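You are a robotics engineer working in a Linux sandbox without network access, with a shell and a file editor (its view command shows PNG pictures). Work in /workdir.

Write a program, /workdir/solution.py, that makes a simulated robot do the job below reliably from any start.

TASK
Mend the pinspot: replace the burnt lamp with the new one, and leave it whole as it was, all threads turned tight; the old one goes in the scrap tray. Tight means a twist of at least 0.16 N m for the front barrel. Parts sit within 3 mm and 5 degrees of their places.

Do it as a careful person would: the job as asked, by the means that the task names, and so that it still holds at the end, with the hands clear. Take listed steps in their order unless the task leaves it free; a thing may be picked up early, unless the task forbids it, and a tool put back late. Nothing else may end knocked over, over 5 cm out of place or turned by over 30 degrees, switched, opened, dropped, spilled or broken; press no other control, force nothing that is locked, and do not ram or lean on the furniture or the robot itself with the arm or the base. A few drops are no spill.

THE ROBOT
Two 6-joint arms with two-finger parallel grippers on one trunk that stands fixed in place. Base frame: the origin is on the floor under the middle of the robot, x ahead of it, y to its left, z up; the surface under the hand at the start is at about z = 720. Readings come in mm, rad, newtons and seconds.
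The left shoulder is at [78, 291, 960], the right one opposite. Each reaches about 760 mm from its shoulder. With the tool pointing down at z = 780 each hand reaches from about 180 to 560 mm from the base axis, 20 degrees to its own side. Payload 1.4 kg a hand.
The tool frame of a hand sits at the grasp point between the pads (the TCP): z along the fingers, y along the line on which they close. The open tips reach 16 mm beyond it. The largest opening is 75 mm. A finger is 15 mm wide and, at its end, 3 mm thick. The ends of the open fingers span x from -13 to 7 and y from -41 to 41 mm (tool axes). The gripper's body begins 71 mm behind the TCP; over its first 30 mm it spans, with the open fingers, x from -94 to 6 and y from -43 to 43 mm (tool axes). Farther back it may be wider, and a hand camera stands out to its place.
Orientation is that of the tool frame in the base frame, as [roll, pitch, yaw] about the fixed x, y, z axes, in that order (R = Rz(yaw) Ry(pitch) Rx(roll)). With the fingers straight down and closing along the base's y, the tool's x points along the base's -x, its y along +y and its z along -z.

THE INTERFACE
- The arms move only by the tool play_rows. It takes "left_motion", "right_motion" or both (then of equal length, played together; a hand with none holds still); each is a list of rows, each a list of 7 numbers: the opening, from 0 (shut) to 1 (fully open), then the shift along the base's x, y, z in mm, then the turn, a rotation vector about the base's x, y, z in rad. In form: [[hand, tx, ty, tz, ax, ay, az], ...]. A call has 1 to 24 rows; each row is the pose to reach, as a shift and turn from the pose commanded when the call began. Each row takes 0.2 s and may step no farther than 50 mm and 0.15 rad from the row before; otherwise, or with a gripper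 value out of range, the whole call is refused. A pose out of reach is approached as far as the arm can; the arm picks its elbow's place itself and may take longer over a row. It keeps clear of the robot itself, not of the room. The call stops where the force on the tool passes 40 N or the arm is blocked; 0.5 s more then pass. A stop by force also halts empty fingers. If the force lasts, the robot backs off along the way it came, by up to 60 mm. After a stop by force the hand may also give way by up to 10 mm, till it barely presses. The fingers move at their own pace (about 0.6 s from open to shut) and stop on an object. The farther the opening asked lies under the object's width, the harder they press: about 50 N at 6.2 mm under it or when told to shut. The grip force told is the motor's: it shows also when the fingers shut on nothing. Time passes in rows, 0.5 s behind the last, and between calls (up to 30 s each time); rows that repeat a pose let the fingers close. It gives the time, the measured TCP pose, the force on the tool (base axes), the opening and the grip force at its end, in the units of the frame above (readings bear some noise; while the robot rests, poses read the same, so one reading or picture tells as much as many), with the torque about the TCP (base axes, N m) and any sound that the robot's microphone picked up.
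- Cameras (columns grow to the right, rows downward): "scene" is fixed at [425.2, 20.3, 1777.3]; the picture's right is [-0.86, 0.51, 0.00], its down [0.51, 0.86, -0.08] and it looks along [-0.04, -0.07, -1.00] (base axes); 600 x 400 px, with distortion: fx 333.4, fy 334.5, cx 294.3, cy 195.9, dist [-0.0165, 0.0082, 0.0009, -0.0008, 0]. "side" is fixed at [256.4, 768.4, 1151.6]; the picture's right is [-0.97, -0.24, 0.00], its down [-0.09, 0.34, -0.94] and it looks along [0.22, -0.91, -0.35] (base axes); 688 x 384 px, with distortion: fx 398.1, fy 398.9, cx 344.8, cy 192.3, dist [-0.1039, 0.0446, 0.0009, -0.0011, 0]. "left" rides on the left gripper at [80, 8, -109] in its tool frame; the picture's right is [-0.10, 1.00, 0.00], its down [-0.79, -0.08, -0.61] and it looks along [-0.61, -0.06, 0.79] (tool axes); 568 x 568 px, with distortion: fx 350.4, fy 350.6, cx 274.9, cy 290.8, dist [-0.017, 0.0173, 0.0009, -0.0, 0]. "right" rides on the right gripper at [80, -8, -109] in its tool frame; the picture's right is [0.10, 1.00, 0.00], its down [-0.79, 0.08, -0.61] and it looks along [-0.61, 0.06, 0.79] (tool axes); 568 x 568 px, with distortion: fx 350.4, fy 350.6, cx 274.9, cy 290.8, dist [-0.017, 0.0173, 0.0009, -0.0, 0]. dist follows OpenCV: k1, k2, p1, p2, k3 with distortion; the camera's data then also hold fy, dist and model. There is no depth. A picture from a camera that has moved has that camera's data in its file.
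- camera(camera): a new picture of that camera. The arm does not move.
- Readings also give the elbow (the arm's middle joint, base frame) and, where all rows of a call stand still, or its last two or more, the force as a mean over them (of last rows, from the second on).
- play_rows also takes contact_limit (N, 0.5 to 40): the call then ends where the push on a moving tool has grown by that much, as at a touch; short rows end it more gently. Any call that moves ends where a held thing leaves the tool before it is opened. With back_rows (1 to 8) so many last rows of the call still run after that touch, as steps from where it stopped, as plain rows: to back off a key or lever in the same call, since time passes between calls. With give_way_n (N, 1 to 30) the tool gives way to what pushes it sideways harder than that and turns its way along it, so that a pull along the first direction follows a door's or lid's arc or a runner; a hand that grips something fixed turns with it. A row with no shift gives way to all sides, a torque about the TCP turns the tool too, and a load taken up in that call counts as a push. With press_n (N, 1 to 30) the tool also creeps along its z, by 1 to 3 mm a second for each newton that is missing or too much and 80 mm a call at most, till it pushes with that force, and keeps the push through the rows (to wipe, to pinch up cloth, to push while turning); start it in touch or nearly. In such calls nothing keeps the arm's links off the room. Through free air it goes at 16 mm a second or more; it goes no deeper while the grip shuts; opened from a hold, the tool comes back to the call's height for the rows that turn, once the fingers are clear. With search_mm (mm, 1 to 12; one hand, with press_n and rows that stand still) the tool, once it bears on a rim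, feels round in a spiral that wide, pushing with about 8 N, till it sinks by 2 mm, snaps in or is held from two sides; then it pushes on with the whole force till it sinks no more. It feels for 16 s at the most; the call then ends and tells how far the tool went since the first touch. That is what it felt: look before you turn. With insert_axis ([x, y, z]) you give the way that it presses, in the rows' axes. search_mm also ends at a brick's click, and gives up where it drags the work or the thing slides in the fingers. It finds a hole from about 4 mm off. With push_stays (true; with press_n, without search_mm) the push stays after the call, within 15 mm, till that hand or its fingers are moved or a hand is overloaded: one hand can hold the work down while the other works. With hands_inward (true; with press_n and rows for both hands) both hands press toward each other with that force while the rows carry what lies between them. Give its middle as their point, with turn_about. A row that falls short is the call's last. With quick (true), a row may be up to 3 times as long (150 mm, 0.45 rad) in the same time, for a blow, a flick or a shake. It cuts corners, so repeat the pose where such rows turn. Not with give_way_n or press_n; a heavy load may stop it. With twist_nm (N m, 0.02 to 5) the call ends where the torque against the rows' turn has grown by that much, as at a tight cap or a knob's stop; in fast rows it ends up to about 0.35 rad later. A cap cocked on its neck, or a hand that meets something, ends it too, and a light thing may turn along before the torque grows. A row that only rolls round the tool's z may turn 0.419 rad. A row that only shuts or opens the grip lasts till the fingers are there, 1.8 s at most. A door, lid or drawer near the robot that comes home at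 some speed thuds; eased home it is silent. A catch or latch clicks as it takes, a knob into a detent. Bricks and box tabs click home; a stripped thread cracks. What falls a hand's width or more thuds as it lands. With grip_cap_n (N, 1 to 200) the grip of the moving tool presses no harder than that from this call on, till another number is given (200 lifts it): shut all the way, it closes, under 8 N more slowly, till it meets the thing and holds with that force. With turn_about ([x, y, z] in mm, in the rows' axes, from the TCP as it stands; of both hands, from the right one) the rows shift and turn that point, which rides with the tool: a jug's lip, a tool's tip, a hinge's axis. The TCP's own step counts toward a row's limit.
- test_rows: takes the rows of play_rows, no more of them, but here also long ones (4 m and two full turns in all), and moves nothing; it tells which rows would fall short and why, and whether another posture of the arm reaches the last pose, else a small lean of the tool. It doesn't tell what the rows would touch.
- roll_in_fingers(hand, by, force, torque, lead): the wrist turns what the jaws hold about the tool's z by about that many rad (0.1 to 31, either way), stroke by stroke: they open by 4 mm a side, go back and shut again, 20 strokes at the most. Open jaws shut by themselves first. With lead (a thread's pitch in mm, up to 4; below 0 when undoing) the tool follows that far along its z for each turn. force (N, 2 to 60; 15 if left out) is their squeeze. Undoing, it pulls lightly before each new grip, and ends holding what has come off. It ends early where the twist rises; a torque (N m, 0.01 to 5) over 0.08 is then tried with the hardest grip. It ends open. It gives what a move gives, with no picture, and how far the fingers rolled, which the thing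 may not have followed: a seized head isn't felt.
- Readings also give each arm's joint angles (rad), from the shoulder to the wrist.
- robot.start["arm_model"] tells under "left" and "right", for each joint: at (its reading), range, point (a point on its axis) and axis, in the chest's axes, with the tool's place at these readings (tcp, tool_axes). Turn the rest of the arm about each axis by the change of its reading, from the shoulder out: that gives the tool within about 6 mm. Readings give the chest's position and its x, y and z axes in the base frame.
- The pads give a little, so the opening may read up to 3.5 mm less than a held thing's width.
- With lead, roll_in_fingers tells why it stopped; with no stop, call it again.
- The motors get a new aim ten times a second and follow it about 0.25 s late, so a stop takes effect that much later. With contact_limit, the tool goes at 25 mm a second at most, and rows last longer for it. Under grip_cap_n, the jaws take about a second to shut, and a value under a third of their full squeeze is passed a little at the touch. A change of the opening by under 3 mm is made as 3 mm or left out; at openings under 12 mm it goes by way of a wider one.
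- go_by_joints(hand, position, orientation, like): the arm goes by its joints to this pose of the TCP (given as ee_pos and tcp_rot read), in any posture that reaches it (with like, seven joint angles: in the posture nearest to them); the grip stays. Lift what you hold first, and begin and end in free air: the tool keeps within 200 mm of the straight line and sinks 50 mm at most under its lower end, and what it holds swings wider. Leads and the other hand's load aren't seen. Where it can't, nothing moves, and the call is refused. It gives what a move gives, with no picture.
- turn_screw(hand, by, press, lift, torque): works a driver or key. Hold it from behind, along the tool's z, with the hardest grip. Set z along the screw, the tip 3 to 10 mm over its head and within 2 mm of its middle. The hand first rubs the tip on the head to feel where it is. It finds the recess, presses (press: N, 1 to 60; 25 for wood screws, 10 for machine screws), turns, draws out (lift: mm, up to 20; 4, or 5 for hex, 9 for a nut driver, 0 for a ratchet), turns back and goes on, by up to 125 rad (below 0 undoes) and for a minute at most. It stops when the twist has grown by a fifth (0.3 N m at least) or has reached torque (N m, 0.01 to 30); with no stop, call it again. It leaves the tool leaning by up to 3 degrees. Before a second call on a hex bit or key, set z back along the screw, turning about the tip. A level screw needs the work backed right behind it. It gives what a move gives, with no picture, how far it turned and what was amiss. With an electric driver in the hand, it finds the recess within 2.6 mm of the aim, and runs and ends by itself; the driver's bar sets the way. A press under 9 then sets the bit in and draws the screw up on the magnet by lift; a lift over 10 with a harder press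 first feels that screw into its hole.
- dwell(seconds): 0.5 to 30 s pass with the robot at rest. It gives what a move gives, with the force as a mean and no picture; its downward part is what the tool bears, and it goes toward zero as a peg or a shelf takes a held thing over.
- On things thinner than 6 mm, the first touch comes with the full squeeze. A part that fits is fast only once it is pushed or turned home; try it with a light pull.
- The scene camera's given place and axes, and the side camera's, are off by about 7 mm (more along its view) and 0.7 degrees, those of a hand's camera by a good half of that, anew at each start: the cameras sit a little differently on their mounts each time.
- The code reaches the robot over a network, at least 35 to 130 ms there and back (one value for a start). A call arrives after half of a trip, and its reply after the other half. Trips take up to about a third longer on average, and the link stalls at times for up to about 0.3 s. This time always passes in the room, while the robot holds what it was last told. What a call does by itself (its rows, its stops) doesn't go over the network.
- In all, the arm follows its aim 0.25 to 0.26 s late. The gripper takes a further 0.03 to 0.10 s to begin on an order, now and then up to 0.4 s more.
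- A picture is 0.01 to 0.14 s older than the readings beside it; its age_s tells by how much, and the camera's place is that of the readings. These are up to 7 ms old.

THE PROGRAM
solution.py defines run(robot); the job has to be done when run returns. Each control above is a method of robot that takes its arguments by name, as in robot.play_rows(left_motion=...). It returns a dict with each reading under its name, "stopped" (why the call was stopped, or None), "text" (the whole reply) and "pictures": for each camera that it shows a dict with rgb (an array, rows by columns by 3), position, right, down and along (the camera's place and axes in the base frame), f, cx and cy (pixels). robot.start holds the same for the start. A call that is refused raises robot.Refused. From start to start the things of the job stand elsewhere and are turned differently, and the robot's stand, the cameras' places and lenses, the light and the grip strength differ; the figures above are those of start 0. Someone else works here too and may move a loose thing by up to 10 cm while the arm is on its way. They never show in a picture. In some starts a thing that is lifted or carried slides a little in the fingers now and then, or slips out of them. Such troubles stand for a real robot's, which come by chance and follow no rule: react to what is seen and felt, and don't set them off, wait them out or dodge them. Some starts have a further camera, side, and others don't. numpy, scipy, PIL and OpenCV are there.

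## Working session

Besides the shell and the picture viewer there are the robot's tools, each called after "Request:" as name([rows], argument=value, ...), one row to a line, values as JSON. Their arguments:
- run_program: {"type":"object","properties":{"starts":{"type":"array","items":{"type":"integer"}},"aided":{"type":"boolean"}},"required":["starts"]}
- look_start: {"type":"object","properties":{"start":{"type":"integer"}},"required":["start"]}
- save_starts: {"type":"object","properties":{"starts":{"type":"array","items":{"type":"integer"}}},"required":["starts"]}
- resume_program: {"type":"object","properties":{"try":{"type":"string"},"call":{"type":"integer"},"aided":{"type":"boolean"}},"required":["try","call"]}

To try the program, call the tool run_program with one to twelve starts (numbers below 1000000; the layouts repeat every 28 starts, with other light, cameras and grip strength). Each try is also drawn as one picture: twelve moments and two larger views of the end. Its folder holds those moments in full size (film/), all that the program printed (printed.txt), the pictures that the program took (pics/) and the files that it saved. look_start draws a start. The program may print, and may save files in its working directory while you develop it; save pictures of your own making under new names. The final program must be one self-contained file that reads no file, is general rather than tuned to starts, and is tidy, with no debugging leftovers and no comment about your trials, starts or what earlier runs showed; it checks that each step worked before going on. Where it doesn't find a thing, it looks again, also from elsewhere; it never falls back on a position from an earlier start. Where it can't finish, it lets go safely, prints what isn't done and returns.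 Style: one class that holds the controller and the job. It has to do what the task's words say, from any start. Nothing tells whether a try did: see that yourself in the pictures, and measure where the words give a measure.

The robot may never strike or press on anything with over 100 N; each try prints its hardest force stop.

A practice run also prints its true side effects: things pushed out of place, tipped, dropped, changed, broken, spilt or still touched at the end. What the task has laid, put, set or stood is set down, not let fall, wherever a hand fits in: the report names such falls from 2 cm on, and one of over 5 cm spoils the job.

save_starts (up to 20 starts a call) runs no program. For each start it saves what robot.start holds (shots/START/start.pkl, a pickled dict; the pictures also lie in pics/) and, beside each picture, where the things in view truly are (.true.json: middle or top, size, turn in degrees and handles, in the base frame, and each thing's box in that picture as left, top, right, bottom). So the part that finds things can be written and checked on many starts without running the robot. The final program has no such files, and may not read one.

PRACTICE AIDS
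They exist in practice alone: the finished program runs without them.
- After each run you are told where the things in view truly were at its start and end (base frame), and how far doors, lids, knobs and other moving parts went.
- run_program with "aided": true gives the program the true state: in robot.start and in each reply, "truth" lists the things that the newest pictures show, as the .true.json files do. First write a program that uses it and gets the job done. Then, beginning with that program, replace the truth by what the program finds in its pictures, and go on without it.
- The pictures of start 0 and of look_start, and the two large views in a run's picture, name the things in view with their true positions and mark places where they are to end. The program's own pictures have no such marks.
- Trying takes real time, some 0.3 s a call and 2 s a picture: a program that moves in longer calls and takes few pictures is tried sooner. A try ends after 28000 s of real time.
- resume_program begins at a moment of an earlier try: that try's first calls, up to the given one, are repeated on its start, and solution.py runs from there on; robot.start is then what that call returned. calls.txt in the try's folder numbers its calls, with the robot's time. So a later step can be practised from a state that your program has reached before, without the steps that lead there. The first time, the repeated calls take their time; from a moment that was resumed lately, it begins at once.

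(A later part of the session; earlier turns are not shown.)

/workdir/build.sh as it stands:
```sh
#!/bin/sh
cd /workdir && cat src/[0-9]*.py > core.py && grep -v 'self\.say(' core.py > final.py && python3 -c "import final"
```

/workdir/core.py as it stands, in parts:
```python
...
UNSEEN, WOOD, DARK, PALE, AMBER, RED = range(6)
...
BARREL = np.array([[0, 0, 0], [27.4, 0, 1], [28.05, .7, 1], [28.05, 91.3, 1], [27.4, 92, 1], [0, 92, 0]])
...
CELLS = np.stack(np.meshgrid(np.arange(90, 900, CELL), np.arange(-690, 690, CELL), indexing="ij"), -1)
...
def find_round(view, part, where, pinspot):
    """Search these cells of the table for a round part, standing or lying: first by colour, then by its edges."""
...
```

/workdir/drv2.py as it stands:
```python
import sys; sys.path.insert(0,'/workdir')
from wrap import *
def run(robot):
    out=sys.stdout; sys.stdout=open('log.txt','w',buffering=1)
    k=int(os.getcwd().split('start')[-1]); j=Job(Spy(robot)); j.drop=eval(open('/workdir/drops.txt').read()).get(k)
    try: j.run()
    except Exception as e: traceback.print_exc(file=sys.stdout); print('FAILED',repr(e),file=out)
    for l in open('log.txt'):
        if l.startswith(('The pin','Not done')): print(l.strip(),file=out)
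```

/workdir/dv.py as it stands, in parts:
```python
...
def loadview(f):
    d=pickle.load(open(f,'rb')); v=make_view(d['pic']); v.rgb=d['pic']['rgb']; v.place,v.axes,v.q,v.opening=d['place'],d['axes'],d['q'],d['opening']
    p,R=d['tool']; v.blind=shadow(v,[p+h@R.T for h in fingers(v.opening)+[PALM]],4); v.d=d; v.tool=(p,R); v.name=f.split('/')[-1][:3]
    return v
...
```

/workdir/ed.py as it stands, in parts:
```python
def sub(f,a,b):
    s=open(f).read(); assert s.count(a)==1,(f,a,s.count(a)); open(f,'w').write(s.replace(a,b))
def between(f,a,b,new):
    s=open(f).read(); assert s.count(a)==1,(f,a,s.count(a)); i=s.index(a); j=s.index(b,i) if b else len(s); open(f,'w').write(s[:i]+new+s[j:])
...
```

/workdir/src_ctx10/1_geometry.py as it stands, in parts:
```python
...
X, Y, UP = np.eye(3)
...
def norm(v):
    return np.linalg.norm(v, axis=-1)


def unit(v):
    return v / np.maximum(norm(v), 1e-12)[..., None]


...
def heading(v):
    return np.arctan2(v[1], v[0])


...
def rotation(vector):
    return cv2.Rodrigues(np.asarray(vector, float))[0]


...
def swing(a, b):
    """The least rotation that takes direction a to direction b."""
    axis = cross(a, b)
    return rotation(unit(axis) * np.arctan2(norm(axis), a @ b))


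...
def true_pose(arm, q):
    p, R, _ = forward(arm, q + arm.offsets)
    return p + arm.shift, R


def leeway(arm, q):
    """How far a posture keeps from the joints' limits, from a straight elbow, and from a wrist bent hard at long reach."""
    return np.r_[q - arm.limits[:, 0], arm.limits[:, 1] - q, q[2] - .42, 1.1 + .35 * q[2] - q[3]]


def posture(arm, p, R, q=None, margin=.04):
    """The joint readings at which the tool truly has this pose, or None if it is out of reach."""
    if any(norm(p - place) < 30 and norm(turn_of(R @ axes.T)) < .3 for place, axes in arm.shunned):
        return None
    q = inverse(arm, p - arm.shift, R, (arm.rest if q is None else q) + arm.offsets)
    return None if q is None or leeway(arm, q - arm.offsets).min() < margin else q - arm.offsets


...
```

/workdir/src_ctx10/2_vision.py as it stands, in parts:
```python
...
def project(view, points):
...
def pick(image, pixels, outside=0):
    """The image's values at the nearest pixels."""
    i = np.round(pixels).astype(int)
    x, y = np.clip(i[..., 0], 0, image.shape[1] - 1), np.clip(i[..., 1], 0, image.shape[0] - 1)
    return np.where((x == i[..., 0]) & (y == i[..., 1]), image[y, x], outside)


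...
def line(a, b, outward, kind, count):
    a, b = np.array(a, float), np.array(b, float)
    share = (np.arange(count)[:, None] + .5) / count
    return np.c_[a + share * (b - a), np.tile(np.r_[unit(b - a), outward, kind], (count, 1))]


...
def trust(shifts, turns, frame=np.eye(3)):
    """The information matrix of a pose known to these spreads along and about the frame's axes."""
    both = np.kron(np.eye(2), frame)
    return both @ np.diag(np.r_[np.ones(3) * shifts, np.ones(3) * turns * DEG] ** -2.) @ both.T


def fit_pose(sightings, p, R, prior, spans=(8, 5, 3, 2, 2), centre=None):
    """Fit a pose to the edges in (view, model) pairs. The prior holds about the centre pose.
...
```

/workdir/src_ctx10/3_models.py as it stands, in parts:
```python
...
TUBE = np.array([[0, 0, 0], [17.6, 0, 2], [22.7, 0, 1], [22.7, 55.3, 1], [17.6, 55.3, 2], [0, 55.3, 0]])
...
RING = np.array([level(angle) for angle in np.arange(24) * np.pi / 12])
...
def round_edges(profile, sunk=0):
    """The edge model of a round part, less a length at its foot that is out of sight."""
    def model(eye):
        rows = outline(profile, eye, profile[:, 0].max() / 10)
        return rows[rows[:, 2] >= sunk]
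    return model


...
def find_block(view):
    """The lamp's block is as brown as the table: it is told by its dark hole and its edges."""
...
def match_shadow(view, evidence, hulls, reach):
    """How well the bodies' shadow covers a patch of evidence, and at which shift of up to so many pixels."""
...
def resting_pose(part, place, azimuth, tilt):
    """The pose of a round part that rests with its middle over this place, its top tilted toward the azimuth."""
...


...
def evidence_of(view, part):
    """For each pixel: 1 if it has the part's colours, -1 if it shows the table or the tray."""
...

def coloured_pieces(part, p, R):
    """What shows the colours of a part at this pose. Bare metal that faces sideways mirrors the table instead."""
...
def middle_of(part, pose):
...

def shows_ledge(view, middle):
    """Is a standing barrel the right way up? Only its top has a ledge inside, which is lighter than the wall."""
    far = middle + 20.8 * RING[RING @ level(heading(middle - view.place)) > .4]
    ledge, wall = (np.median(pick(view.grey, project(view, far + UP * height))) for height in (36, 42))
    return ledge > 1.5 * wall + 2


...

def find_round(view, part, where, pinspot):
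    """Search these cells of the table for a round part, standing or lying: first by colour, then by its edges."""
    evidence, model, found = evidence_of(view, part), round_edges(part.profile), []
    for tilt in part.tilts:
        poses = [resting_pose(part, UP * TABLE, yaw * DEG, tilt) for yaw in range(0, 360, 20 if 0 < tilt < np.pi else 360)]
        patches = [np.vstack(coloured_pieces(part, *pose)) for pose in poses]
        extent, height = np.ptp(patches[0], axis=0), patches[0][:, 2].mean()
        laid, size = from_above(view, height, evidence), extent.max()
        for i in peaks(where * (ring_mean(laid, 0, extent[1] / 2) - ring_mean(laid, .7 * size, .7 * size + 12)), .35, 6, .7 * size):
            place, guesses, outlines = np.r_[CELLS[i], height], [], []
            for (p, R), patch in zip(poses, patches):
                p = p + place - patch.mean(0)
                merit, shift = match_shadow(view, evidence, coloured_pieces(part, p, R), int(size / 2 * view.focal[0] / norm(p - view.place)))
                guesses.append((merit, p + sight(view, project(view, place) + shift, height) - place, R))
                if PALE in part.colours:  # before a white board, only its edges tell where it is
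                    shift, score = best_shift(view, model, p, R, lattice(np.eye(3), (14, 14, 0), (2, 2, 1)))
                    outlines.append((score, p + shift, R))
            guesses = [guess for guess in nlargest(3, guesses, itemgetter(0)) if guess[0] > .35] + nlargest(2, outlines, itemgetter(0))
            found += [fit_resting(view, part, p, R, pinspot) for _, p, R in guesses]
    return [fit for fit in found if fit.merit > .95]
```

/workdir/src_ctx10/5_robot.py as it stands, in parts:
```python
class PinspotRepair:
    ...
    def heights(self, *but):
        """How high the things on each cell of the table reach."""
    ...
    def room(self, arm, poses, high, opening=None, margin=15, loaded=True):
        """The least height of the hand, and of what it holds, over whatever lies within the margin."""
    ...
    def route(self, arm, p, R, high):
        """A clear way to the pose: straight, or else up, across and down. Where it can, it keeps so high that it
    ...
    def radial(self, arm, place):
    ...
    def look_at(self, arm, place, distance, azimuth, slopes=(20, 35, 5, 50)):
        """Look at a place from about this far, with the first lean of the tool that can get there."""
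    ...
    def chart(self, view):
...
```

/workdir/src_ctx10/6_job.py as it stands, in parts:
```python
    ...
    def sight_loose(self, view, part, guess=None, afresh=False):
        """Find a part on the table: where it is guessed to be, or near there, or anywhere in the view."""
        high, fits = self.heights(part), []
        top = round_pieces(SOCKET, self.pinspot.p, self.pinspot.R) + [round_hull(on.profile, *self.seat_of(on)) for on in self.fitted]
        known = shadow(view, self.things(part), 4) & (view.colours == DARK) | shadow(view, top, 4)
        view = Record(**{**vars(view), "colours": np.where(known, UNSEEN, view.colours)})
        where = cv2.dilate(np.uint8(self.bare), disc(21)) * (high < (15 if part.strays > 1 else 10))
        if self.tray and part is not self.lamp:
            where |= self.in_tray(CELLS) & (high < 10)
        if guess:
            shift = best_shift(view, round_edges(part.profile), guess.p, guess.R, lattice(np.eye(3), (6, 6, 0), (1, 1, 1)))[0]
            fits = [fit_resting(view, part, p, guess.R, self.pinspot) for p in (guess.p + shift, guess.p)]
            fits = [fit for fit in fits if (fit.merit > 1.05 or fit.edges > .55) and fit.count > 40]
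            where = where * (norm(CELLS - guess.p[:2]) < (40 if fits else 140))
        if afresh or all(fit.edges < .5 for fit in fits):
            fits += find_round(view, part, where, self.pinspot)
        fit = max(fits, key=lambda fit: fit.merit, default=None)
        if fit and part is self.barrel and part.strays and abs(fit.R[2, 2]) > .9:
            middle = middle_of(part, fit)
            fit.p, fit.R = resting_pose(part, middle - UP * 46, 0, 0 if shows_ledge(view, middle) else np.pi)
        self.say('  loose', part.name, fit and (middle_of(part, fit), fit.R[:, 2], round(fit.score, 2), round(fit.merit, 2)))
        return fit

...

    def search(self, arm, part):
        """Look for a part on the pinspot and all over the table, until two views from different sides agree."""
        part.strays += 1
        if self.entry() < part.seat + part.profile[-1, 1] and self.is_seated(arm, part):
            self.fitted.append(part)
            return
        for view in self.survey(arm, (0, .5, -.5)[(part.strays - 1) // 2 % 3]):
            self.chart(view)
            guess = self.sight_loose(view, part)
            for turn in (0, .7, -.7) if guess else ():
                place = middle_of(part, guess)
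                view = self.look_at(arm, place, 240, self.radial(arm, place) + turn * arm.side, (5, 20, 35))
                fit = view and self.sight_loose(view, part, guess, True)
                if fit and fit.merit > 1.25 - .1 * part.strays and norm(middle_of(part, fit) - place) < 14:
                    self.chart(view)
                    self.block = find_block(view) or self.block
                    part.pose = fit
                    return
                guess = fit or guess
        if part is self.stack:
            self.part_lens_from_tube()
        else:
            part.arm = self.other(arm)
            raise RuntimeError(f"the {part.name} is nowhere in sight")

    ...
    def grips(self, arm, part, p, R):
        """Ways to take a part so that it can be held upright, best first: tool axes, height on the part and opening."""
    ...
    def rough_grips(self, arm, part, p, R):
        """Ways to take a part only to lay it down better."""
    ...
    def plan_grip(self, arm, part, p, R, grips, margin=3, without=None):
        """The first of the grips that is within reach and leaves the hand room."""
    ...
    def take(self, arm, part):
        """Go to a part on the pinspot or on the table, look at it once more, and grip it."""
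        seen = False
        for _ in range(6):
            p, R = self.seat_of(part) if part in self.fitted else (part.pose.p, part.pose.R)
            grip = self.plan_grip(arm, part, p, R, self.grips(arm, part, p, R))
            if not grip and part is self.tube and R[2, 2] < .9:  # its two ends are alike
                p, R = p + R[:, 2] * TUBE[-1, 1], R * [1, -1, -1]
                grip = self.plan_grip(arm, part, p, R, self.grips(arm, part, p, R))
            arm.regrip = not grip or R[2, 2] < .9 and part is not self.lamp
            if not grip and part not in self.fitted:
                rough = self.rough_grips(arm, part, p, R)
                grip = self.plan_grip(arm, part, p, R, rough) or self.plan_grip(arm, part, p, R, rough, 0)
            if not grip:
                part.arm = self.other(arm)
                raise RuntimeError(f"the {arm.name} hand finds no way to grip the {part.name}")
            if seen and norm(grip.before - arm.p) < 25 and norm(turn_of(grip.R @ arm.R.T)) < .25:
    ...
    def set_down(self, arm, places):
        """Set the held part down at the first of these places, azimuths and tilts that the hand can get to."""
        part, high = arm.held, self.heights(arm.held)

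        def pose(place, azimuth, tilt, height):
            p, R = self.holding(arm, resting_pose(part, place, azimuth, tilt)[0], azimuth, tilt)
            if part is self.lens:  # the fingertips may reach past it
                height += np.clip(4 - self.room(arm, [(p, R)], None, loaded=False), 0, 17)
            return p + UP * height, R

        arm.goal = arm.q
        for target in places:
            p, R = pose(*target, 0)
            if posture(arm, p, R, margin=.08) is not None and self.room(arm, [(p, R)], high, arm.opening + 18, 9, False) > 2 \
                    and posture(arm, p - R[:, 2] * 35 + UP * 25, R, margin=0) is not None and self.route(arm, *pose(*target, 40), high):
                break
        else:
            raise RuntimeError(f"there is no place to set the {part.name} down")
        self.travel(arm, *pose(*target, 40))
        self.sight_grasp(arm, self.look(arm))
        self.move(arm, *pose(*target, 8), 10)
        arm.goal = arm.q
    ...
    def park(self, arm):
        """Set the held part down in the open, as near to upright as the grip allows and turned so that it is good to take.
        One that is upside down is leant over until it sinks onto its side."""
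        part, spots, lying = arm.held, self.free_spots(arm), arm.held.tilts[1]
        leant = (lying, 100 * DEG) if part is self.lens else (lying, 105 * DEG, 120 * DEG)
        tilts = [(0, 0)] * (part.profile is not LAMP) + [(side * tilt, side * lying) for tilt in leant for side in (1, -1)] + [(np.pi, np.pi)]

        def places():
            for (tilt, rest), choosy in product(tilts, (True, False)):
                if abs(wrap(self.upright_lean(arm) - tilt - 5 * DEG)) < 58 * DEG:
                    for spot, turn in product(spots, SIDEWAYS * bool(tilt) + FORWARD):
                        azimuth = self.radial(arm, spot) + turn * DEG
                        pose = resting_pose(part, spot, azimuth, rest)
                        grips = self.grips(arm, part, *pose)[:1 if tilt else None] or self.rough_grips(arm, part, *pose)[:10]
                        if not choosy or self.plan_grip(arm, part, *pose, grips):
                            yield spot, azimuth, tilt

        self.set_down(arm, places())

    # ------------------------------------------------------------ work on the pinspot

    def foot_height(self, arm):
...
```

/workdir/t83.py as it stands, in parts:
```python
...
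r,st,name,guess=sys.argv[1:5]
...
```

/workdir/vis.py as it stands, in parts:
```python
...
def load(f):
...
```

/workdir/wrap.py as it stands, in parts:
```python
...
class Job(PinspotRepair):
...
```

View /workdir/v/a.png

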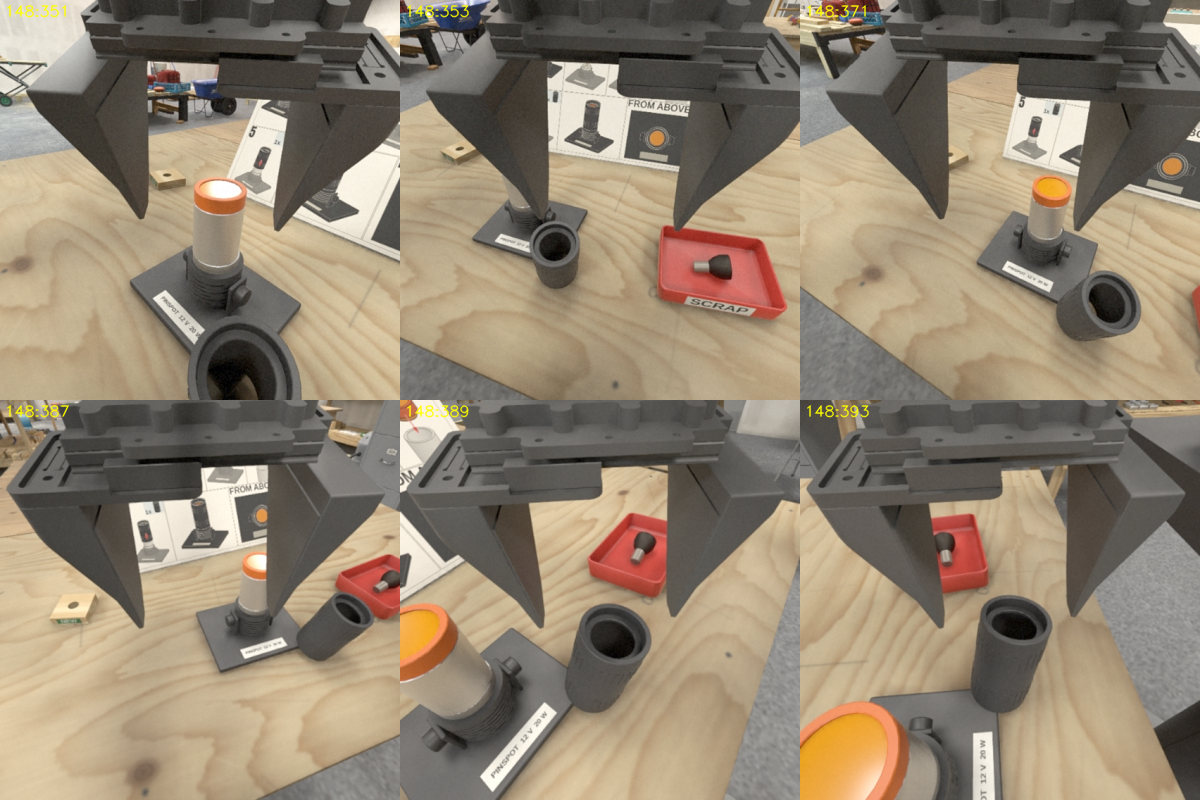

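```bash
cd /workdir; grep -v "lower\|line up\|restroke\|unplug\| pull\|plug " runs/080_start146/log.txt | sed -n '/PRACTICE/,$p' | head -50 | cut -c1-200; ls runs/080_start146 | grep state | sort -t_ -k2 -n | tail -4; cat src/1_geometry.py | sed -n 60,130p
```

```text
[175 t370 c29] PRACTICE DROP at [ 520.3 -109.2  922.1]
     176 heard thud, thud
[179 t379 c29] 
Setback: the tube with the lens slipped out of the fingers.
[182 t385 c30]   fell back? 0.29 43 -0.5 0.0
[184 t388 c30]   loose tube with the lens (array([ 574.3, -290.8,  742.1]), array([-1. , -0.3,  0. ]), 0.35, np.float64(1.07))
[186 t392 c31]   loose tube with the lens None
[188 t397 c32]   loose tube with the lens None
[190 t402 c33]   loose tube with the lens None
[192 t407 c34]   loose tube with the lens (array([ 578.8, -316.2,  744.1]), array([-1. ,  0.2, -0. ]), 0.3, np.float64(0.97))
[194 t412 c35]   loose tube with the lens None
[196 t416 c36]   loose tube with the lens None
[198 t421 c37]   loose tube with the lens None
[200 t425 c38]   loose tube with the lens None
[202 t430 c38]   loose tube with the lens None
[204 t434 c39]   loose tube with the lens None
[206 t439 c40]   loose tube with the lens None
[208 t444 c41]   loose tube with the lens None
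[208 t444 c41] state ['burnt lamp'] held [None, None] scrapped False tight False
[210 t448 c41]   fell back? 0.35 56 -1.6 0.28
[212 t451 c44]   loose lens tube None
[214 t458 c47]   loose lens tube (array([ 574.2, -266.3,  739.1]), array([-0.9,  0.4,  0. ]), 0.62, np.float64(1.21))
[216 t465 c48]   loose lens tube (array([ 578.2, -262. ,  740.4]), array([ 0.9, -0.4, -0. ]), 0.64, np.float64(1.27))
[216 t465 c49] state ['burnt lamp'] held [None, None] scrapped False tight False
[218 t470 c49]   fell back? 0.22 32 4.1 0.0
[220 t473 c50]   loose filter lens (array([ 575.8, -309.2,  726.4]), array([ 0.,  0., -1.]), 0.79, np.float64(1.65))
[222 t479 c51]   loose filter lens (array([ 575.3, -310.2,  727.3]), array([ 0.,  0., -1.]), 0.69, np.float64(1.62))
[222 t479 c51] state ['burnt lamp'] held [None, None] scrapped False tight False
[229 t492 c51]   at grip [ 1.2  0.3 -1.1]
[239 t519 c52]   hold [-32, 34, 13] -60 45 [ 0.2 -3.1 -2.8] [-2.6  3.7 11.9]
     243 heard pop
[248 t539 c53]   grasp 0.92 [29.8  0.8 31.4] [-41.   -0.9 -40. ] SLID
[248 t539 c53]   lifted 52.1
[248 t539 c53] state [] held [None, 'burnt lamp'] scrapped False tight False
[254 t558 c55]   grasp 0.84 [29.6  0.8 32. ] [-40.8  -0.9 -40.2] 
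[256 t564 c55]   at spot [-0.3  0.6 -2.8]
[260 t569 c55]   loose burnt lamp (array([ 447.1, -356.7,  734.2]), array([ 0.3, -0.8,  0.5]), 0.54, np.float64(1.22))
[262 t574 c56]   loose burnt lamp (array([ 453.1, -356.1,  730.4]), array([ 0.2, -0.8,  0.5]), 0.9, np.float64(1.58))
[262 t574 c56]   scrapped (array([ 448.3, -336.4,  718.8]), np.float64(1.58)) True
[262 t574 c56] state [] held [None, None] scrapped True tight False
[265 t582 c57]   loose new lamp (array([392. ,  45.6, 730.2]), array([-0.7,  0.7,  0.3]), 0.76, np.float64(1.57))
[267 t588 c57]   at grip [0.6 0.2 0.4]
[269 t592 c57] state [] held ['new lamp', None] scrapped True tight False
[272 t600 c58]   grasp 0.84 [-41.    0.7  12.8] [ 55.1  -1.5 -15.5] 
[274 t606 c58]   at spot [ 0.7 -0.6 -3.5]
[278 t611 c58]   loose new lamp (array([456.1, 132. , 730.6]), array([0.4, 0.9, 0.3]), 0.79, np.float64(1.56))
[278 t611 c58] state [] held [None, None] scrapped True tight False
[281 t621 c59]   loose new lamp (array([452.9, 136.3, 728.9]), array([0.4, 0.9, 0.3]), 0.81, np.float64(1.51))
[287 t632 c59]   at grip [ 0.  -0.2 -0.4]
[289 t637 c59] state [] held ['new lamp', None] scrapped True tight False
state_278.pkl
state_289.pkl
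state_313.pkl
state_326.pkl


def swing(a, b):
    """The least rotation that takes direction a to direction b."""
    axis = cross(a, b)
    return rotation(unit(axis) * np.arctan2(norm(axis), a @ b))


def leaning(azimuth, lean):
    """Tool axes with the fingers tipped from straight down toward the azimuth, the camera behind."""
    return rotation(UP * azimuth) @ rotation(-Y * lean) @ np.diag([-1.0, 1.0, -1.0])


def forward(arm, q):
    """Tool place, tool axes and Jacobian at these joint angles."""
    R, t, points, axes = np.eye(3), np.zeros(3), np.empty((6, 3)), np.empty((6, 3))
    for i in range(6):
        points[i], axes[i] = R @ arm.points[i] + t, R @ arm.axes[i]
        R = R @ rotation(arm.axes[i] * (q[i] - arm.rest[i]))
        t = points[i] - R @ arm.points[i]
    p = R @ arm.tcp + t
    return p, R @ arm.frame, np.vstack([cross(axes, p - points).T, axes.T])


def inverse(arm, p, R, q):
    """Joint angles near q that give this pose, or None."""
    scale = np.array([.005] * 3 + [1] * 3)
    for _ in range(30):
        p0, R0, J = forward(arm, q)
        error, J = np.r_[p - p0, turn_of(R @ R0.T)] * scale, J * scale[:, None]
        if norm(error) < 3e-5:
            return q
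        step = np.linalg.solve(J.T @ J + 1e-4 * np.eye(6), J.T @ error)
        q = q + step * min(1, .5 / abs(step).max())
        q[2] = max(q[2], .02)
    return None


def true_pose(arm, q):
    p, R, _ = forward(arm, q + arm.offsets)
    return p + arm.shift, R


def leeway(arm, q):
    """How far a posture keeps from the joints' limits, from a straight elbow, and from a wrist bent hard at long reach."""
    return np.r_[q - arm.limits[:, 0], arm.limits[:, 1] - q, q[2] - .42, 1.1 + .35 * q[2] - q[3]]


def posture(arm, p, R, q=None, margin=.04):
    """The joint readings at which the tool truly has this pose, or None if it is out of reach."""
    if any(norm(p - place) < 30 and norm(turn_of(R @ axes.T)) < .3 for place, axes in arm.shunned):
        return None
    q = inverse(arm, p - arm.shift, R, (arm.rest if q is None else q) + arm.offsets)
    return None if q is None or leeway(arm, q - arm.offsets).min() < margin else q - arm.offsets


def nearest(arm, p, R, q):
    """The posture for this pose; if there is none, one that gives up some of the turn to keep the place."""
    def misfit(q):
        place, axes = true_pose(arm, q)
        return np.r_[place - p, 40 * turn_of(axes @ R.T), 1000 * np.minimum(leeway(arm, q), 0)]
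    exact = posture(arm, p, R, q, 0)
    return least_squares(misfit, q, max_nfev=12).x if exact is None else exact


def eased(count):
    """Shares of a move for so many rows, speeding up and slowing down over a few of them."""
    i = np.arange(count) + .5
    speed = np.minimum(np.minimum(i, count - i), 4)
    return np.cumsum(speed) / speed.sum()
```

```bash
cd /workdir; ./build.sh; tail -40 runs/080_start146/log.txt | cut -c1-160 | head -20; cat > t85.py <<'E'
from wrap import *
import wrap
run,st=sys.argv[1],sys.argv[2]
n,d=pickle.load(open(f'runs/{run}/state_{st}.pkl','rb')); s=Job.__new__(Job); s.__dict__.update(d); s.say=print
arm=s.right; part=s.tube
p,R=part.pose.p,part.pose.R; print(p,R[:,2], s.lens.pose.p)
g=s.plan_grip(arm,part,p,R,s.grips(arm,part,p,R)); print('normal',g and g.p)
p2,R2=p+R[:,2]*TUBE[-1,1],R*[1,-1,-1]
g=g or s.plan_grip(arm,part,p2,R2,s.grips(arm,part,p2,R2)); print('other end',g and g.p)
if not g:
    rough=s.rough_grips(arm,part,p2,R2); g=s.plan_grip(arm,part,p2,R2,rough) or s.plan_grip(arm,part,p2,R2,rough,0)
print(g.p,g.before,g.R.round(2),g.opening)
high=s.heights(); end=posture(arm,g.before,g.R); print('end',end, leeway(arm,end).round(2))
here,turned=true_pose(arm,arm.goal); print(here,arm.opening)
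for h in (0,830,880,920,950,975,1000):
    over=[np.r_[pl[:2],max(pl[2],h)] for pl in (here,g.before)]
    up,down=s.line(arm,over[0],turned,arm.goal),s.line(arm,over[1],g.R,end)
    print(h,up is None,down is None)
    if up is None or down is None: continue
    for across in (s.line(arm,over[1],g.R,up[-1]),list(np.linspace(up[-1],down[-1],30))):
        if across: print('  ',abs(across[-1]-down[-1]).max().round(2),s.room(arm,[true_pose(arm,q) for q in across],high).round(),s.room(arm,[true_pose(arm,q) for q in down],high,margin=3).round())
E
python3 t85.py 080_start146 326
```

```text
[310 t673 c62]   grasp 0.93 [34.7 -0.7 27. ] [-47.8   0.6 -31.6] 
[310 t673 c62]   line up [-3.4  3.5 61.7] pin 0.9 115 [503.1 -69.9 721.1] [ 0.3 -0.3]
[313 t678 c62] state ['new lamp'] held [None, None] scrapped True tight False
[319 t693 c63]   at grip [-0.3 -0.9 -1.7]
[321 t698 c63]   plug 6.0 58.9 [-1.7 -0.1  6.6] 33.1 False
[322 t700 c63]   plug 8.5 58.3 [-1.9  0.   9.1] 33.1 False
     323 heard snap
[323 t702 c63]   plug 11.0 57.1 [-0.9 -0.4 11. ] 33.1 True
[326 t708 c63] state ['new lamp'] held [None, None] scrapped True tight False
[326 t708 c64] 
Setback: the right arm has no clear way to [ 557. -241.  787.].
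[329 t714 c65] 
Setback: the right arm has no clear way to [ 557. -241.  787.].
[332 t717 c66] 
Setback: the right arm has no clear way to [ 557. -241.  787.].
[335 t721 c67] 
Setback: the right arm has no clear way to [ 557. -241.  787.].
[338 t724 c68] 
Setback: the right arm has no clear way to [ 557. -241.  787.].
[341 t728 c69] 
[ 552.8 -251.2  740.5] [ 0.9 -0.4 -0. ] [ 575.3 -310.2  737.3]
normal None
other end None
[ 589.7 -266.1  743.3] [ 557.  -240.5  786.6] [[-0.8  0.4  0.6]
 [ 0.1  0.9 -0.4]
 [-0.7 -0.2 -0.7]] 63.4
end [0.3 0.8 1.6 0.2 2.1 0.4] [2.8 2.4 1.5 1.8 2.1 2.5 2.8 1.2 1.5 1.3 1.  1.6 1.1 1.4]
[490.4 -75.9 877.3] 51.1
0 False False
   0.0 -19.0 -1.0
   0.0 -19.0 -1.0
830 False False
   0.0 20.0 -1.0
   0.0 10.0 -1.0
880 False False
   0.0 34.0 -1.0
   0.0 29.0 -1.0
920 False False
   0.0 74.0 -1.0
   0.0 70.0 -1.0
950 False False
   0.0 104.0 -1.0
   0.0 100.0 -1.0
975 False False
   0.0 129.0 -1.0
   0.0 126.0 -1.0
1000 False False
   0.0 154.0 -1.0
   0.0 151.0 -1.0
```

```bash
cd /workdir; cat ed.py; cat t83.py; cat > e7.py <<'E'
from ed import *
sub(Rb,'''        arm.goal = arm.q
        way = self.route(arm, p, R, self.heights())
        if way is None:
            raise''','''        arm.goal, high = arm.q, self.heights()
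        way = self.route(arm, p, R, high) or self.route(arm, p + UP * 12, R, high)
        if way is None:
            arm.shunned += [(p, R)] * bool(hold)
            raise''')
between(M,'def shows_ledge','def find_round','''def upended(part, p, R):
    """The pose of a round part with its ends swapped."""
    return p + R[:, 2] * part.profile[-1, 1], R * [1, -1, -1]


def shows_ledge(view, middle, up):
    """Is a standing barrel the right way up? Only its top has a ledge inside, which is lighter than the wall.
    Returns None if the view is too flat to look into it."""
    ray, ring = unit(middle + up * 46 - view.place), RING @ swing(UP, up).T
    if ray @ up > -.38:
        return None
    far = middle + 20.8 * ring[ring @ unit(ray - up * (ray @ up)) > .4]
    ledge, wall = (np.median(pick(view.grey, project(view, far + up * height))) for height in (36, 42))
    return bool(ledge > 1.5 * wall + 2)


def fit_resting(view, part, p, R, pinspot):
    """Fit a part that stands or lies on the table, perhaps propped up by the pinspot's plate. Its merit is
    how well edges and colours bear it out."""
    spine, stands = p + np.linspace(.1, .9, 5)[:, None] * part.profile[-1, 1] * R[:, 2], abs(R[2, 2]) > .9
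    plate = np.array([60, 75]) + stands * part.profile[:, 0].max()
    prop = 12 * int((abs((spine - pinspot.p) @ pinspot.R[:, :2]) < plate).all(1).any())
    prior = trust([6, 6, 2.5 + prop / 2], [.3 + prop * stands, .3 + prop, 12], rotation(UP * heading(R[:, 2])))
    model = round_edges(part.profile)
    fit = fit_pose([(view, model)], p, R, prior, (9, 6) * bool(prop) + (6, 4, 3, 2, 2))
    fit.edges = min(fit.score, fit.count / .6 / len(model((view.place - fit.p) @ fit.R))) * (-10 < fit.p[2] - p[2] < 10 + prop)
    colour = match_shadow(view, evidence_of(view, part), coloured_pieces(part, fit.p, fit.R), 0)[0]
    fit.merit = (fit.edges + colour) * (fit.edges > .3 and colour > .3)
    return fit


''')
sub(J,'''            middle = middle_of(part, fit)
            fit.p, fit.R = resting_pose(part, middle - UP * 46, 0, 0 if shows_ledge(view, middle) else np.pi)
''','''            upright = shows_ledge(view, middle_of(part, fit), fit.R[:, 2] * np.sign(fit.R[2, 2]))
            if (fit.R[2, 2] > 0) != (not guess or guess.R[2, 2] > -.9 if upright is None else upright):
                fit.p, fit.R = upended(part, fit.p, fit.R)
''')
sub(J,'''                p, R = p + R[:, 2] * TUBE[-1, 1], R * [1, -1, -1]
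''','''                p, R = upended(part, p, R)
''')
sub(J,'''                place = middle_of(part, guess)
                view = self.look_at(arm, place, 240, self.radial(arm, place) + turn * arm.side, (5, 20, 35))
                fit = view and self.sight_loose(view, part, guess, True)
                if fit and fit.merit > 1.25 - .1 * part.strays and norm(middle_of(part, fit) - place) < 14:
                    self.chart(view)
                    self.block = find_block(view) or self.block
                    part.pose = fit
''','''                fit = self.inspect(arm, part, guess, turn)
                if fit and fit.merit > 1.25 - .1 * part.strays and norm(middle_of(part, fit) - middle_of(part, guess)) < 14:
                    part.pose = fit
''')
sub(J,'''    def search(self, arm, part):''','''    def inspect(self, arm, part, guess, turn=0):
        """Look down on a part from close by. Returns its pose, or None."""
        place = middle_of(part, guess)
        view = self.look_at(arm, place, 240, self.radial(arm, place) + turn * arm.side, (5, 20, 35))
        fit = view and self.sight_loose(view, part, guess, True)
        if fit:
            self.chart(view)
            self.block = find_block(view) or self.block
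        return fit

    def search(self, arm, part):''')
sub(J,'''        self.set_down(arm, places())
''','''        self.set_down(arm, places())
        if part is self.barrel and part.strays and part.pose:  # it may have come to stand on its head
            part.pose = self.inspect(arm, part, part.pose)
''')
E
python3 e7.py; ./build.sh; grep -n "def between" -A8 ed.py; python3 t83.py 080_start148 $(ls runs/080_start148 | grep state | sed 's/state_//;s/.pkl//' | sort -n | tail -1) barrel 0 353 371 387 389 391 393 401 403 407
```

```text
def sub(f,a,b):
    s=open(f).read(); assert s.count(a)==1,(f,a,s.count(a)); open(f,'w').write(s.replace(a,b))
def between(f,a,b,new):
    s=open(f).read(); assert s.count(a)==1,(f,a,s.count(a)); i=s.index(a); j=s.index(b,i) if b else len(s); open(f,'w').write(s[:i]+new+s[j:])
G,V,M,Rb,J='src/1_geometry.py','src/2_vision.py','src/3_models.py','src/5_robot.py','src/6_job.py'
import pickle,sys
from dv import *
from core import *
np.set_printoptions(precision=1,suppress=True,linewidth=200)
r,st,name,guess=sys.argv[1:5]
d=pickle.load(open(f'runs/{r}/state_{st}.pkl','rb'))[1]; s=PinspotRepair.__new__(PinspotRepair); s.__dict__.update(d); part=getattr(s,name)
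s.say=lambda *a: print(n,*a[2:])
if guess=='0': part.pose=None; part.strays=2
for n in sys.argv[5:]:
    v=loadview(f'runs/{r}/views/{n}.pkl'); s.chart(v); s.sight_loose(v,part,part.pose)
3:def between(f,a,b,new):
4-    s=open(f).read(); assert s.count(a)==1,(f,a,s.count(a)); i=s.index(a); j=s.index(b,i) if b else len(s); open(f,'w').write(s[:i]+new+s[j:])
5-G,V,M,Rb,J='src/1_geometry.py','src/2_vision.py','src/3_models.py','src/5_robot.py','src/6_job.py'
353 (array([208. , -27.5, 748. ]), array([0., 1., 0.]), 0.71, np.float64(1.12))
371 (array([366.7, -59. , 772.1]), array([-0.2, -0.2,  1. ]), 0.91, np.float64(1.61))
387 (array([369. , -56.6, 769.5]), array([-0.2, -0.2,  1. ]), 0.88, np.float64(1.68))
389 (array([365.6, -59.5, 771.8]), array([ 0.2,  0.2, -1. ]), 0.87, np.float64(1.68))
391 (array([374.1, -63. , 759.7]), array([ 0.2,  0.2, -1. ]), 0.5, np.float64(1.15))
393 (array([366.1, -58.5, 772.6]), array([-0.2, -0.2,  1. ]), 0.91, np.float64(1.74))
401 (array([383.7, -70.1, 749.8]), array([ 0.5, -0.8,  0. ]), 0.31, np.float64(0.96))
403 (array([365.5, -59.4, 772. ]), array([ 0.2,  0.2, -1. ]), 0.85, np.float64(1.68))
407 (array([366.2, -58.2, 772.7]), array([-0.2, -0.2,  1. ]), 0.91, np.float64(1.71))
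```

```bash
cd /workdir; cat > t86.py <<'E'
import pickle,sys,glob
from dv import *
from core import *
np.set_printoptions(precision=0,suppress=True,linewidth=220)
rows=[]
for r in sorted(glob.glob('runs/0[5-8]*_start*')):
    fs=sorted(glob.glob(r+'/views/*.pkl'))
    st=sorted(glob.glob(r+'/state_*.pkl'),key=lambda f:int(f.split('_')[-1][:-4]))
    if not st or not fs: continue
    k=0
    for f in fs:
        try: d=pickle.load(open(f,'rb'))
        except Exception: continue
        t=d['truth'].get('front barrel')
        if not t or d['held'] or abs(t['centre'][2]-768)>6 or 20<t['tilt']<160: continue
        c=np.array(t['centre']); ray=unit(c+UP*46-d['place'])
        if ray[2]>-.38 or norm(c-d['place'])>330 or ray@d['axes'][:,2]<.85: continue
        if t['tilt']<5 and (k>=1 or int(r[5:8])<72): continue
        k+=1; rows.append((f,t['tilt'],c))
pickle.dump(rows,open('v/ledge_rows.pkl','wb')); print(len(rows),sum(r[1]>90 for r in rows)); print([r[0] for r in rows if r[1]>90])
E
time python3 t86.py
```

```text
139 3
['runs/051_start6/views/361.pkl', 'runs/051_start6/views/364.pkl', 'runs/080_start147/views/358.pkl']
real	0m42.645s
user	0m5.953s
sys	0m5.869s
```

```bash
cd /workdir; cat > t87.py <<'E'
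import pickle,sys,glob
from dv import *
from core import *
np.set_printoptions(precision=0,suppress=True,linewidth=220)
rows=pickle.load(open('v/ledge_rows.pkl','rb'))
rows+= [(f'runs/080_start148/views/{n}.pkl',15,np.array([366,-58,772.])) for n in (371,387,389,393,403,407)]
part=Record(name='front barrel',profile=BARREL,colours=(DARK,),tilts=(0,))
out=[]
for f,tilt,c in rows:
    v=loadview(f); d=pickle.load(open(f,'rb'))
    if not d['pinspot']: continue
    where=np.uint8(norm(CELLS-c[:2])<40)
    fits=find_round(v,part,where,d['pinspot'])
    if not fits: continue
    fit=max(fits,key=lambda f:f.merit)
    if fit.merit<1.3: continue
    m,up=middle_of(part,fit),fit.R[:,2]
    ray, ring = unit(m + up * 46 - v.place), RING @ swing(UP, up).T
    far = m + 20.8 * ring[ring @ unit(ray - up * (ray @ up)) > .4]
    if pick(v.blind,project(v,far+up*40),True).mean()>.3: continue
    prof=np.array([np.median(pick(v.grey, project(v, far + up * h))) for h in range(48,20,-2)])
    out.append((f,tilt,ray@up,prof,m,up))
    print(f[5:].replace('/views',''),tilt,round(ray@up,2),prof,shows_ledge(v,m,up))
pickle.dump(out,open('v/ledge_out.pkl','wb'))
E
time python3 t87.py > v/ledge.txt; grep -c . v/ledge.txt; grep -v True v/ledge.txt; echo; grep True v/ledge.txt | shuf -n 15 --random-source=core.py
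```

```text
124
051_start6/361.pkl 180 -0.52 [57. 12. 12. 11. 11. 11. 11. 11. 11.  9. 12. 11. 10. 12.] False
079_start131/169.pkl 0 -0.59 [16. 14. 12. 18. 36. 47. 18. 10. 11. 12. 13. 14. 15. 15.] False
080_start143/169.pkl 0 -0.61 [18. 18. 15. 26. 32. 44. 22. 13. 15. 17. 17. 19. 18. 18.] False
080_start147/358.pkl 180 -0.41 [81.  7.  5.  6.  6.  6.  5.  6.  6.  8.  9. 18. 22. 34.] False
080_start148/389.pkl 15 -0.77 [39. 28. 25. 24. 28. 33. 37. 49. 35. 16. 14.  9. 11. 12.] False
080_start148/391.pkl 15 -0.89 [23. 22. 20. 22. 28. 30. 30. 35. 39. 23. 17. 16. 15. 14.] False
080_start148/403.pkl 15 -0.76 [38. 27. 25. 22. 25. 31. 34. 48. 29. 16. 11. 11. 11. 12.] False
080_start148/405.pkl 15 -0.89 [22. 21. 20. 21. 26. 29. 29. 32. 39. 31. 20. 17. 16. 15.] False
080_start148/414.pkl 15 -0.86 [25. 23. 21. 21. 26. 28. 29. 33. 32. 22. 16. 15. 16. 16.] False
080_start148/416.pkl 15 -0.65 [41. 26. 24. 20. 21. 28. 32. 34. 17.  7.  5.  4.  3.  3.] False
080_start148/431.pkl 15 -0.88 [20. 19. 17. 19. 25. 24. 25. 34. 37. 25. 17. 16. 14. 13.] False
080_start148/454.pkl 15 -0.99 [47. 52. 54. 57. 57. 59. 60. 62. 63. 63. 63. 59. 50. 41.] False
080_start148/462.pkl 15 -0.92 [22. 21. 25. 44. 53. 54. 55. 55. 54. 45. 33. 18. 17. 17.] False
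080_start148/504.pkl 15 -0.76 [33. 25. 23. 22. 25. 30. 34. 43. 28. 13. 10. 11.  9. 11.] False
080_start148/506.pkl 15 -0.87 [21. 19. 21. 20. 25. 28. 28. 32. 34. 27. 17. 16. 15. 16.] False
080_start148/514.pkl 15 -0.76 [37. 24. 22. 22. 26. 31. 34. 44. 26. 11.  9. 12. 11. 11.] False
080_start148/516.pkl 15 -0.88 [23. 21. 20. 20. 26. 28. 29. 30. 39. 23. 17. 15. 14. 15.] False
080_start148/518.pkl 15 -0.65 [44. 25. 23. 21. 23. 27. 32. 34. 16.  6.  5.  3.  3.  4.] False
080_start148/539.pkl 15 -0.91 [22. 21. 20. 27. 32. 34. 36. 40. 40. 29. 19. 16. 15. 15.] False
080_start148/541.pkl 15 -0.64 [52. 24. 24. 20. 22. 27. 32. 35. 18.  8.  4.  5.  4.  3.] False
080_start148/555.pkl 15 -0.63 [59. 30. 28. 27. 29. 33. 40. 45. 21.  9.  7.  5.  4.  4.] False
080_start148/569.pkl 15 -0.89 [23. 21. 21. 22. 29. 31. 32. 35. 38. 30. 20. 17. 18. 17.] False
080_start148/571.pkl 15 -0.61 [46. 27. 24. 22. 23. 28. 33. 33. 16.  7.  8.  5.  3.  3.] False
080_start148/580.pkl 15 -0.62 [52. 28. 26. 22. 22. 28. 31. 35. 15.  8.  7.  4.  4.  3.] False
080_start148/595.pkl 15 -0.88 [20. 18. 17. 19. 26. 27. 26. 31. 35. 24. 16. 14. 14. 14.] False
080_start148/597.pkl 15 -0.62 [46. 27. 27. 22. 24. 30. 34. 35. 16.  8.  7.  4.  3.  3.] False
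080_start148/624.pkl 15 -0.99 [45. 50. 51. 52. 56. 56. 58. 59. 60. 61. 57. 56. 43. 33.] False
080_start148/638.pkl 15 -0.76 [35. 26. 24. 22. 26. 32. 35. 47. 31. 13. 12. 10. 12. 13.] False
080_start148/640.pkl 15 -0.88 [23. 22. 20. 23. 25. 29. 30. 34. 36. 24. 18. 16. 15. 16.] False
080_start148/652.pkl 15 -0.65 [36. 24. 23. 20. 20. 25. 29. 32. 17.  5.  3.  2.  3.  3.] False
080_start148/658.pkl 15 -0.89 [22. 22. 19. 21. 27. 30. 31. 34. 36. 26. 18. 16. 15. 15.] False
080_start148/660.pkl 15 -0.64 [43. 27. 25. 23. 22. 30. 36. 35. 15.  9.  5.  5.  4.  2.] False
080_start148/686.pkl 15 -0.45 [63. 32. 27. 25. 25. 30. 35. 22. 12.  9.  9.  5.  4. 27.] False
080_start148/696.pkl 15 -0.64 [41. 25. 22. 19. 19. 24. 28. 32. 13.  5.  4.  3.  2.  2.] False
080_start148/700.pkl 15 -0.77 [33. 26. 23. 23. 26. 33. 36. 45. 31. 15. 11. 11. 13. 12.] False
080_start148/702.pkl 15 -0.9 [24. 21. 21. 23. 28. 29. 31. 35. 38. 27. 18. 16. 16. 16.] False
080_start148/725.pkl 15 -0.9 [21. 19. 20. 22. 26. 26. 28. 32. 33. 29. 18. 16. 15. 13.] False
080_start148/748.pkl 15 -0.81 [29. 26. 24. 23. 29. 34. 34. 43. 30. 15. 11.  9. 12. 12.] False
080_start148/750.pkl 15 -0.9 [25. 22. 21. 25. 34. 35. 38. 39. 42. 29. 22. 17. 16. 15.] False
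080_start148/752.pkl 15 -0.64 [42. 21. 21. 18. 20. 23. 28. 32. 14.  6.  4.  3.  3.  4.] False
080_start148/389.pkl 15 -0.77 [39. 28. 25. 24. 28. 33. 37. 49. 35. 16. 14.  9. 11. 12.] False
080_start148/403.pkl 15 -0.76 [38. 27. 25. 22. 25. 31. 34. 48. 29. 16. 11. 11. 11. 12.] False

080_start148/169.pkl 0 -0.55 [62. 14. 14. 14. 10. 32. 38. 22. 13.  8. 10. 12. 12. 12.] True
080_start148/744.pkl 15 -0.43 [74. 38. 28. 27. 26. 40. 56. 35. 11.  7.  9. 23. 47. 65.] True
075_start8132/332.pkl 0 -0.43 [63. 10.  6.  6.  6. 36. 42. 13.  4.  5.  6.  7. 30. 39.] True
072_start96/169.pkl 0 -0.49 [67. 12. 11. 10. 10. 35. 46. 24. 10.  7. 10. 11. 12. 14.] True
076_start131/168.pkl 0 -0.52 [69. 18. 16. 17. 16. 43. 47. 29. 14. 11. 16. 16. 17. 19.] True
080_start148/483.pkl 15 -0.84 [25. 22. 21. 23. 46. 52. 51. 54. 45. 23. 17. 15. 15. 13.] True
076_start137/172.pkl 0 -0.45 [73. 11. 10. 10.  9. 35. 44. 18.  6.  9. 10. 13. 13. 20.] True
080_start148/676.pkl 15 -0.44 [61. 28. 23. 21. 20. 34. 45. 27. 11.  5.  7. 14. 39. 41.] True
080_start148/508.pkl 15 -0.63 [46. 25. 22. 20. 21. 28. 35. 32. 16.  6.  5.  4.  3.  3.] True
080_start148/533.pkl 15 -0.44 [78. 37. 31. 30. 26. 42. 60. 32. 13.  8. 10. 18. 50. 68.] True
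072_start100/177.pkl 0 -0.55 [51. 13. 12. 11. 11. 29. 34. 27. 12.  8. 10. 11. 13. 12.] True
076_start127/341.pkl 0 -0.44 [86. 11. 10.  9. 10. 42. 52. 16.  8.  7. 12. 13. 28. 30.] True
080_start148/656.pkl 15 -0.77 [35. 26. 24. 22. 28. 34. 40. 47. 30. 14. 13.  8.  9. 12.] True
080_start148/563.pkl 15 -0.43 [71. 31. 28. 24. 23. 37. 52. 28. 11.  7.  9. 16. 45. 63.] True
076_start126/169.pkl 0 -0.54 [55. 16. 15. 12. 12. 33. 38. 20. 13. 11. 12. 13. 14. 15.] True
real	0m30.651s
user	0m27.835s
sys	0m1.605s
```

```bash
cd /workdir; cat > e7.py <<'E'
from ed import *
sub(M,'''Only its top has a ledge inside, which is lighter than the wall.
    Returns None if the view is too flat to look into it."""''','''Only its top has a ledge inside, which is lighter than the wall under it.
    Returns None if the view does not show that wall."""''')
sub(M,"    if ray @ up > -.38:\n","    if not -.95 < ray @ up < -.38:\n")
sub(M,'''    ledge, wall = (np.median(pick(view.grey, project(view, far + up * height))) for height in (36, 42))
    return bool(ledge > 1.5 * wall + 2)''','''    ledge, wall = ([np.median(pick(view.grey, project(view, far + up * height))) for height in heights]
                   for heights in ((38, 36, 34, 32), (32, 30, 28, 26)))
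    return bool(max(ledge) > 1.6 * min(wall) + 3)''')
E
python3 e7.py; ./build.sh; python3 - <<'E'
import pickle,numpy as np
out=pickle.load(open('/workdir/v/ledge_out.pkl','rb'))
r=sorted((round((p[5:9].max()-3)/max(p[8:12].min(),1),2),t,round(e,2),f[5:]) for f,t,e,p,m,up in out)
for x in r[:14]: print(x)
E
```

```text
(np.float32(0.5), 180, np.float64(-0.41), '080_start147/views/358.pkl')
(np.float32(0.85), 180, np.float64(-0.52), '051_start6/views/361.pkl')
(np.float32(1.02), 15, np.float64(-0.99), '080_start148/views/454.pkl')
(np.float32(1.02), 15, np.float64(-0.99), '080_start148/views/624.pkl')
(np.float32(1.92), 15, np.float64(-0.9), '080_start148/views/725.pkl')
(np.float32(1.95), 15, np.float64(-0.87), '080_start148/views/506.pkl')
(np.float32(2.0), 15, np.float64(-0.86), '080_start148/views/414.pkl')
(np.float32(2.06), 15, np.float64(-0.88), '080_start148/views/640.pkl')
(np.float32(2.08), 15, np.float64(-0.89), '080_start148/views/569.pkl')
(np.float32(2.09), 15, np.float64(-0.89), '080_start148/views/405.pkl')
(np.float32(2.1), 15, np.float64(-0.89), '080_start148/views/658.pkl')
(np.float32(2.14), 15, np.float64(-0.88), '080_start148/views/431.pkl')
(np.float32(2.16), 15, np.float64(-0.9), '080_start148/views/702.pkl')
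(np.float32(2.21), 15, np.float64(-0.89), '080_start148/views/391.pkl')
```

```bash
cd /workdir; python3 - <<'E'
from ed import *
sub(M,"1.6 * min(wall) + 3","1.45 * min(wall) + 3")
E
./build.sh; echo "{146:('stack',0,.3),147:('barrel',0,.5),148:('barrel',1,.7),151:('lamp',0,.6),152:('burnt',1,.4),153:('barrel',0,.2),154:('barrel',1,.4),155:('barrel',0,.8),156:('lamp',0,.85),157:('barrel',1,.85)}" > drops.txt; cp drv2.py solution.py
```

```text
(no output)
```

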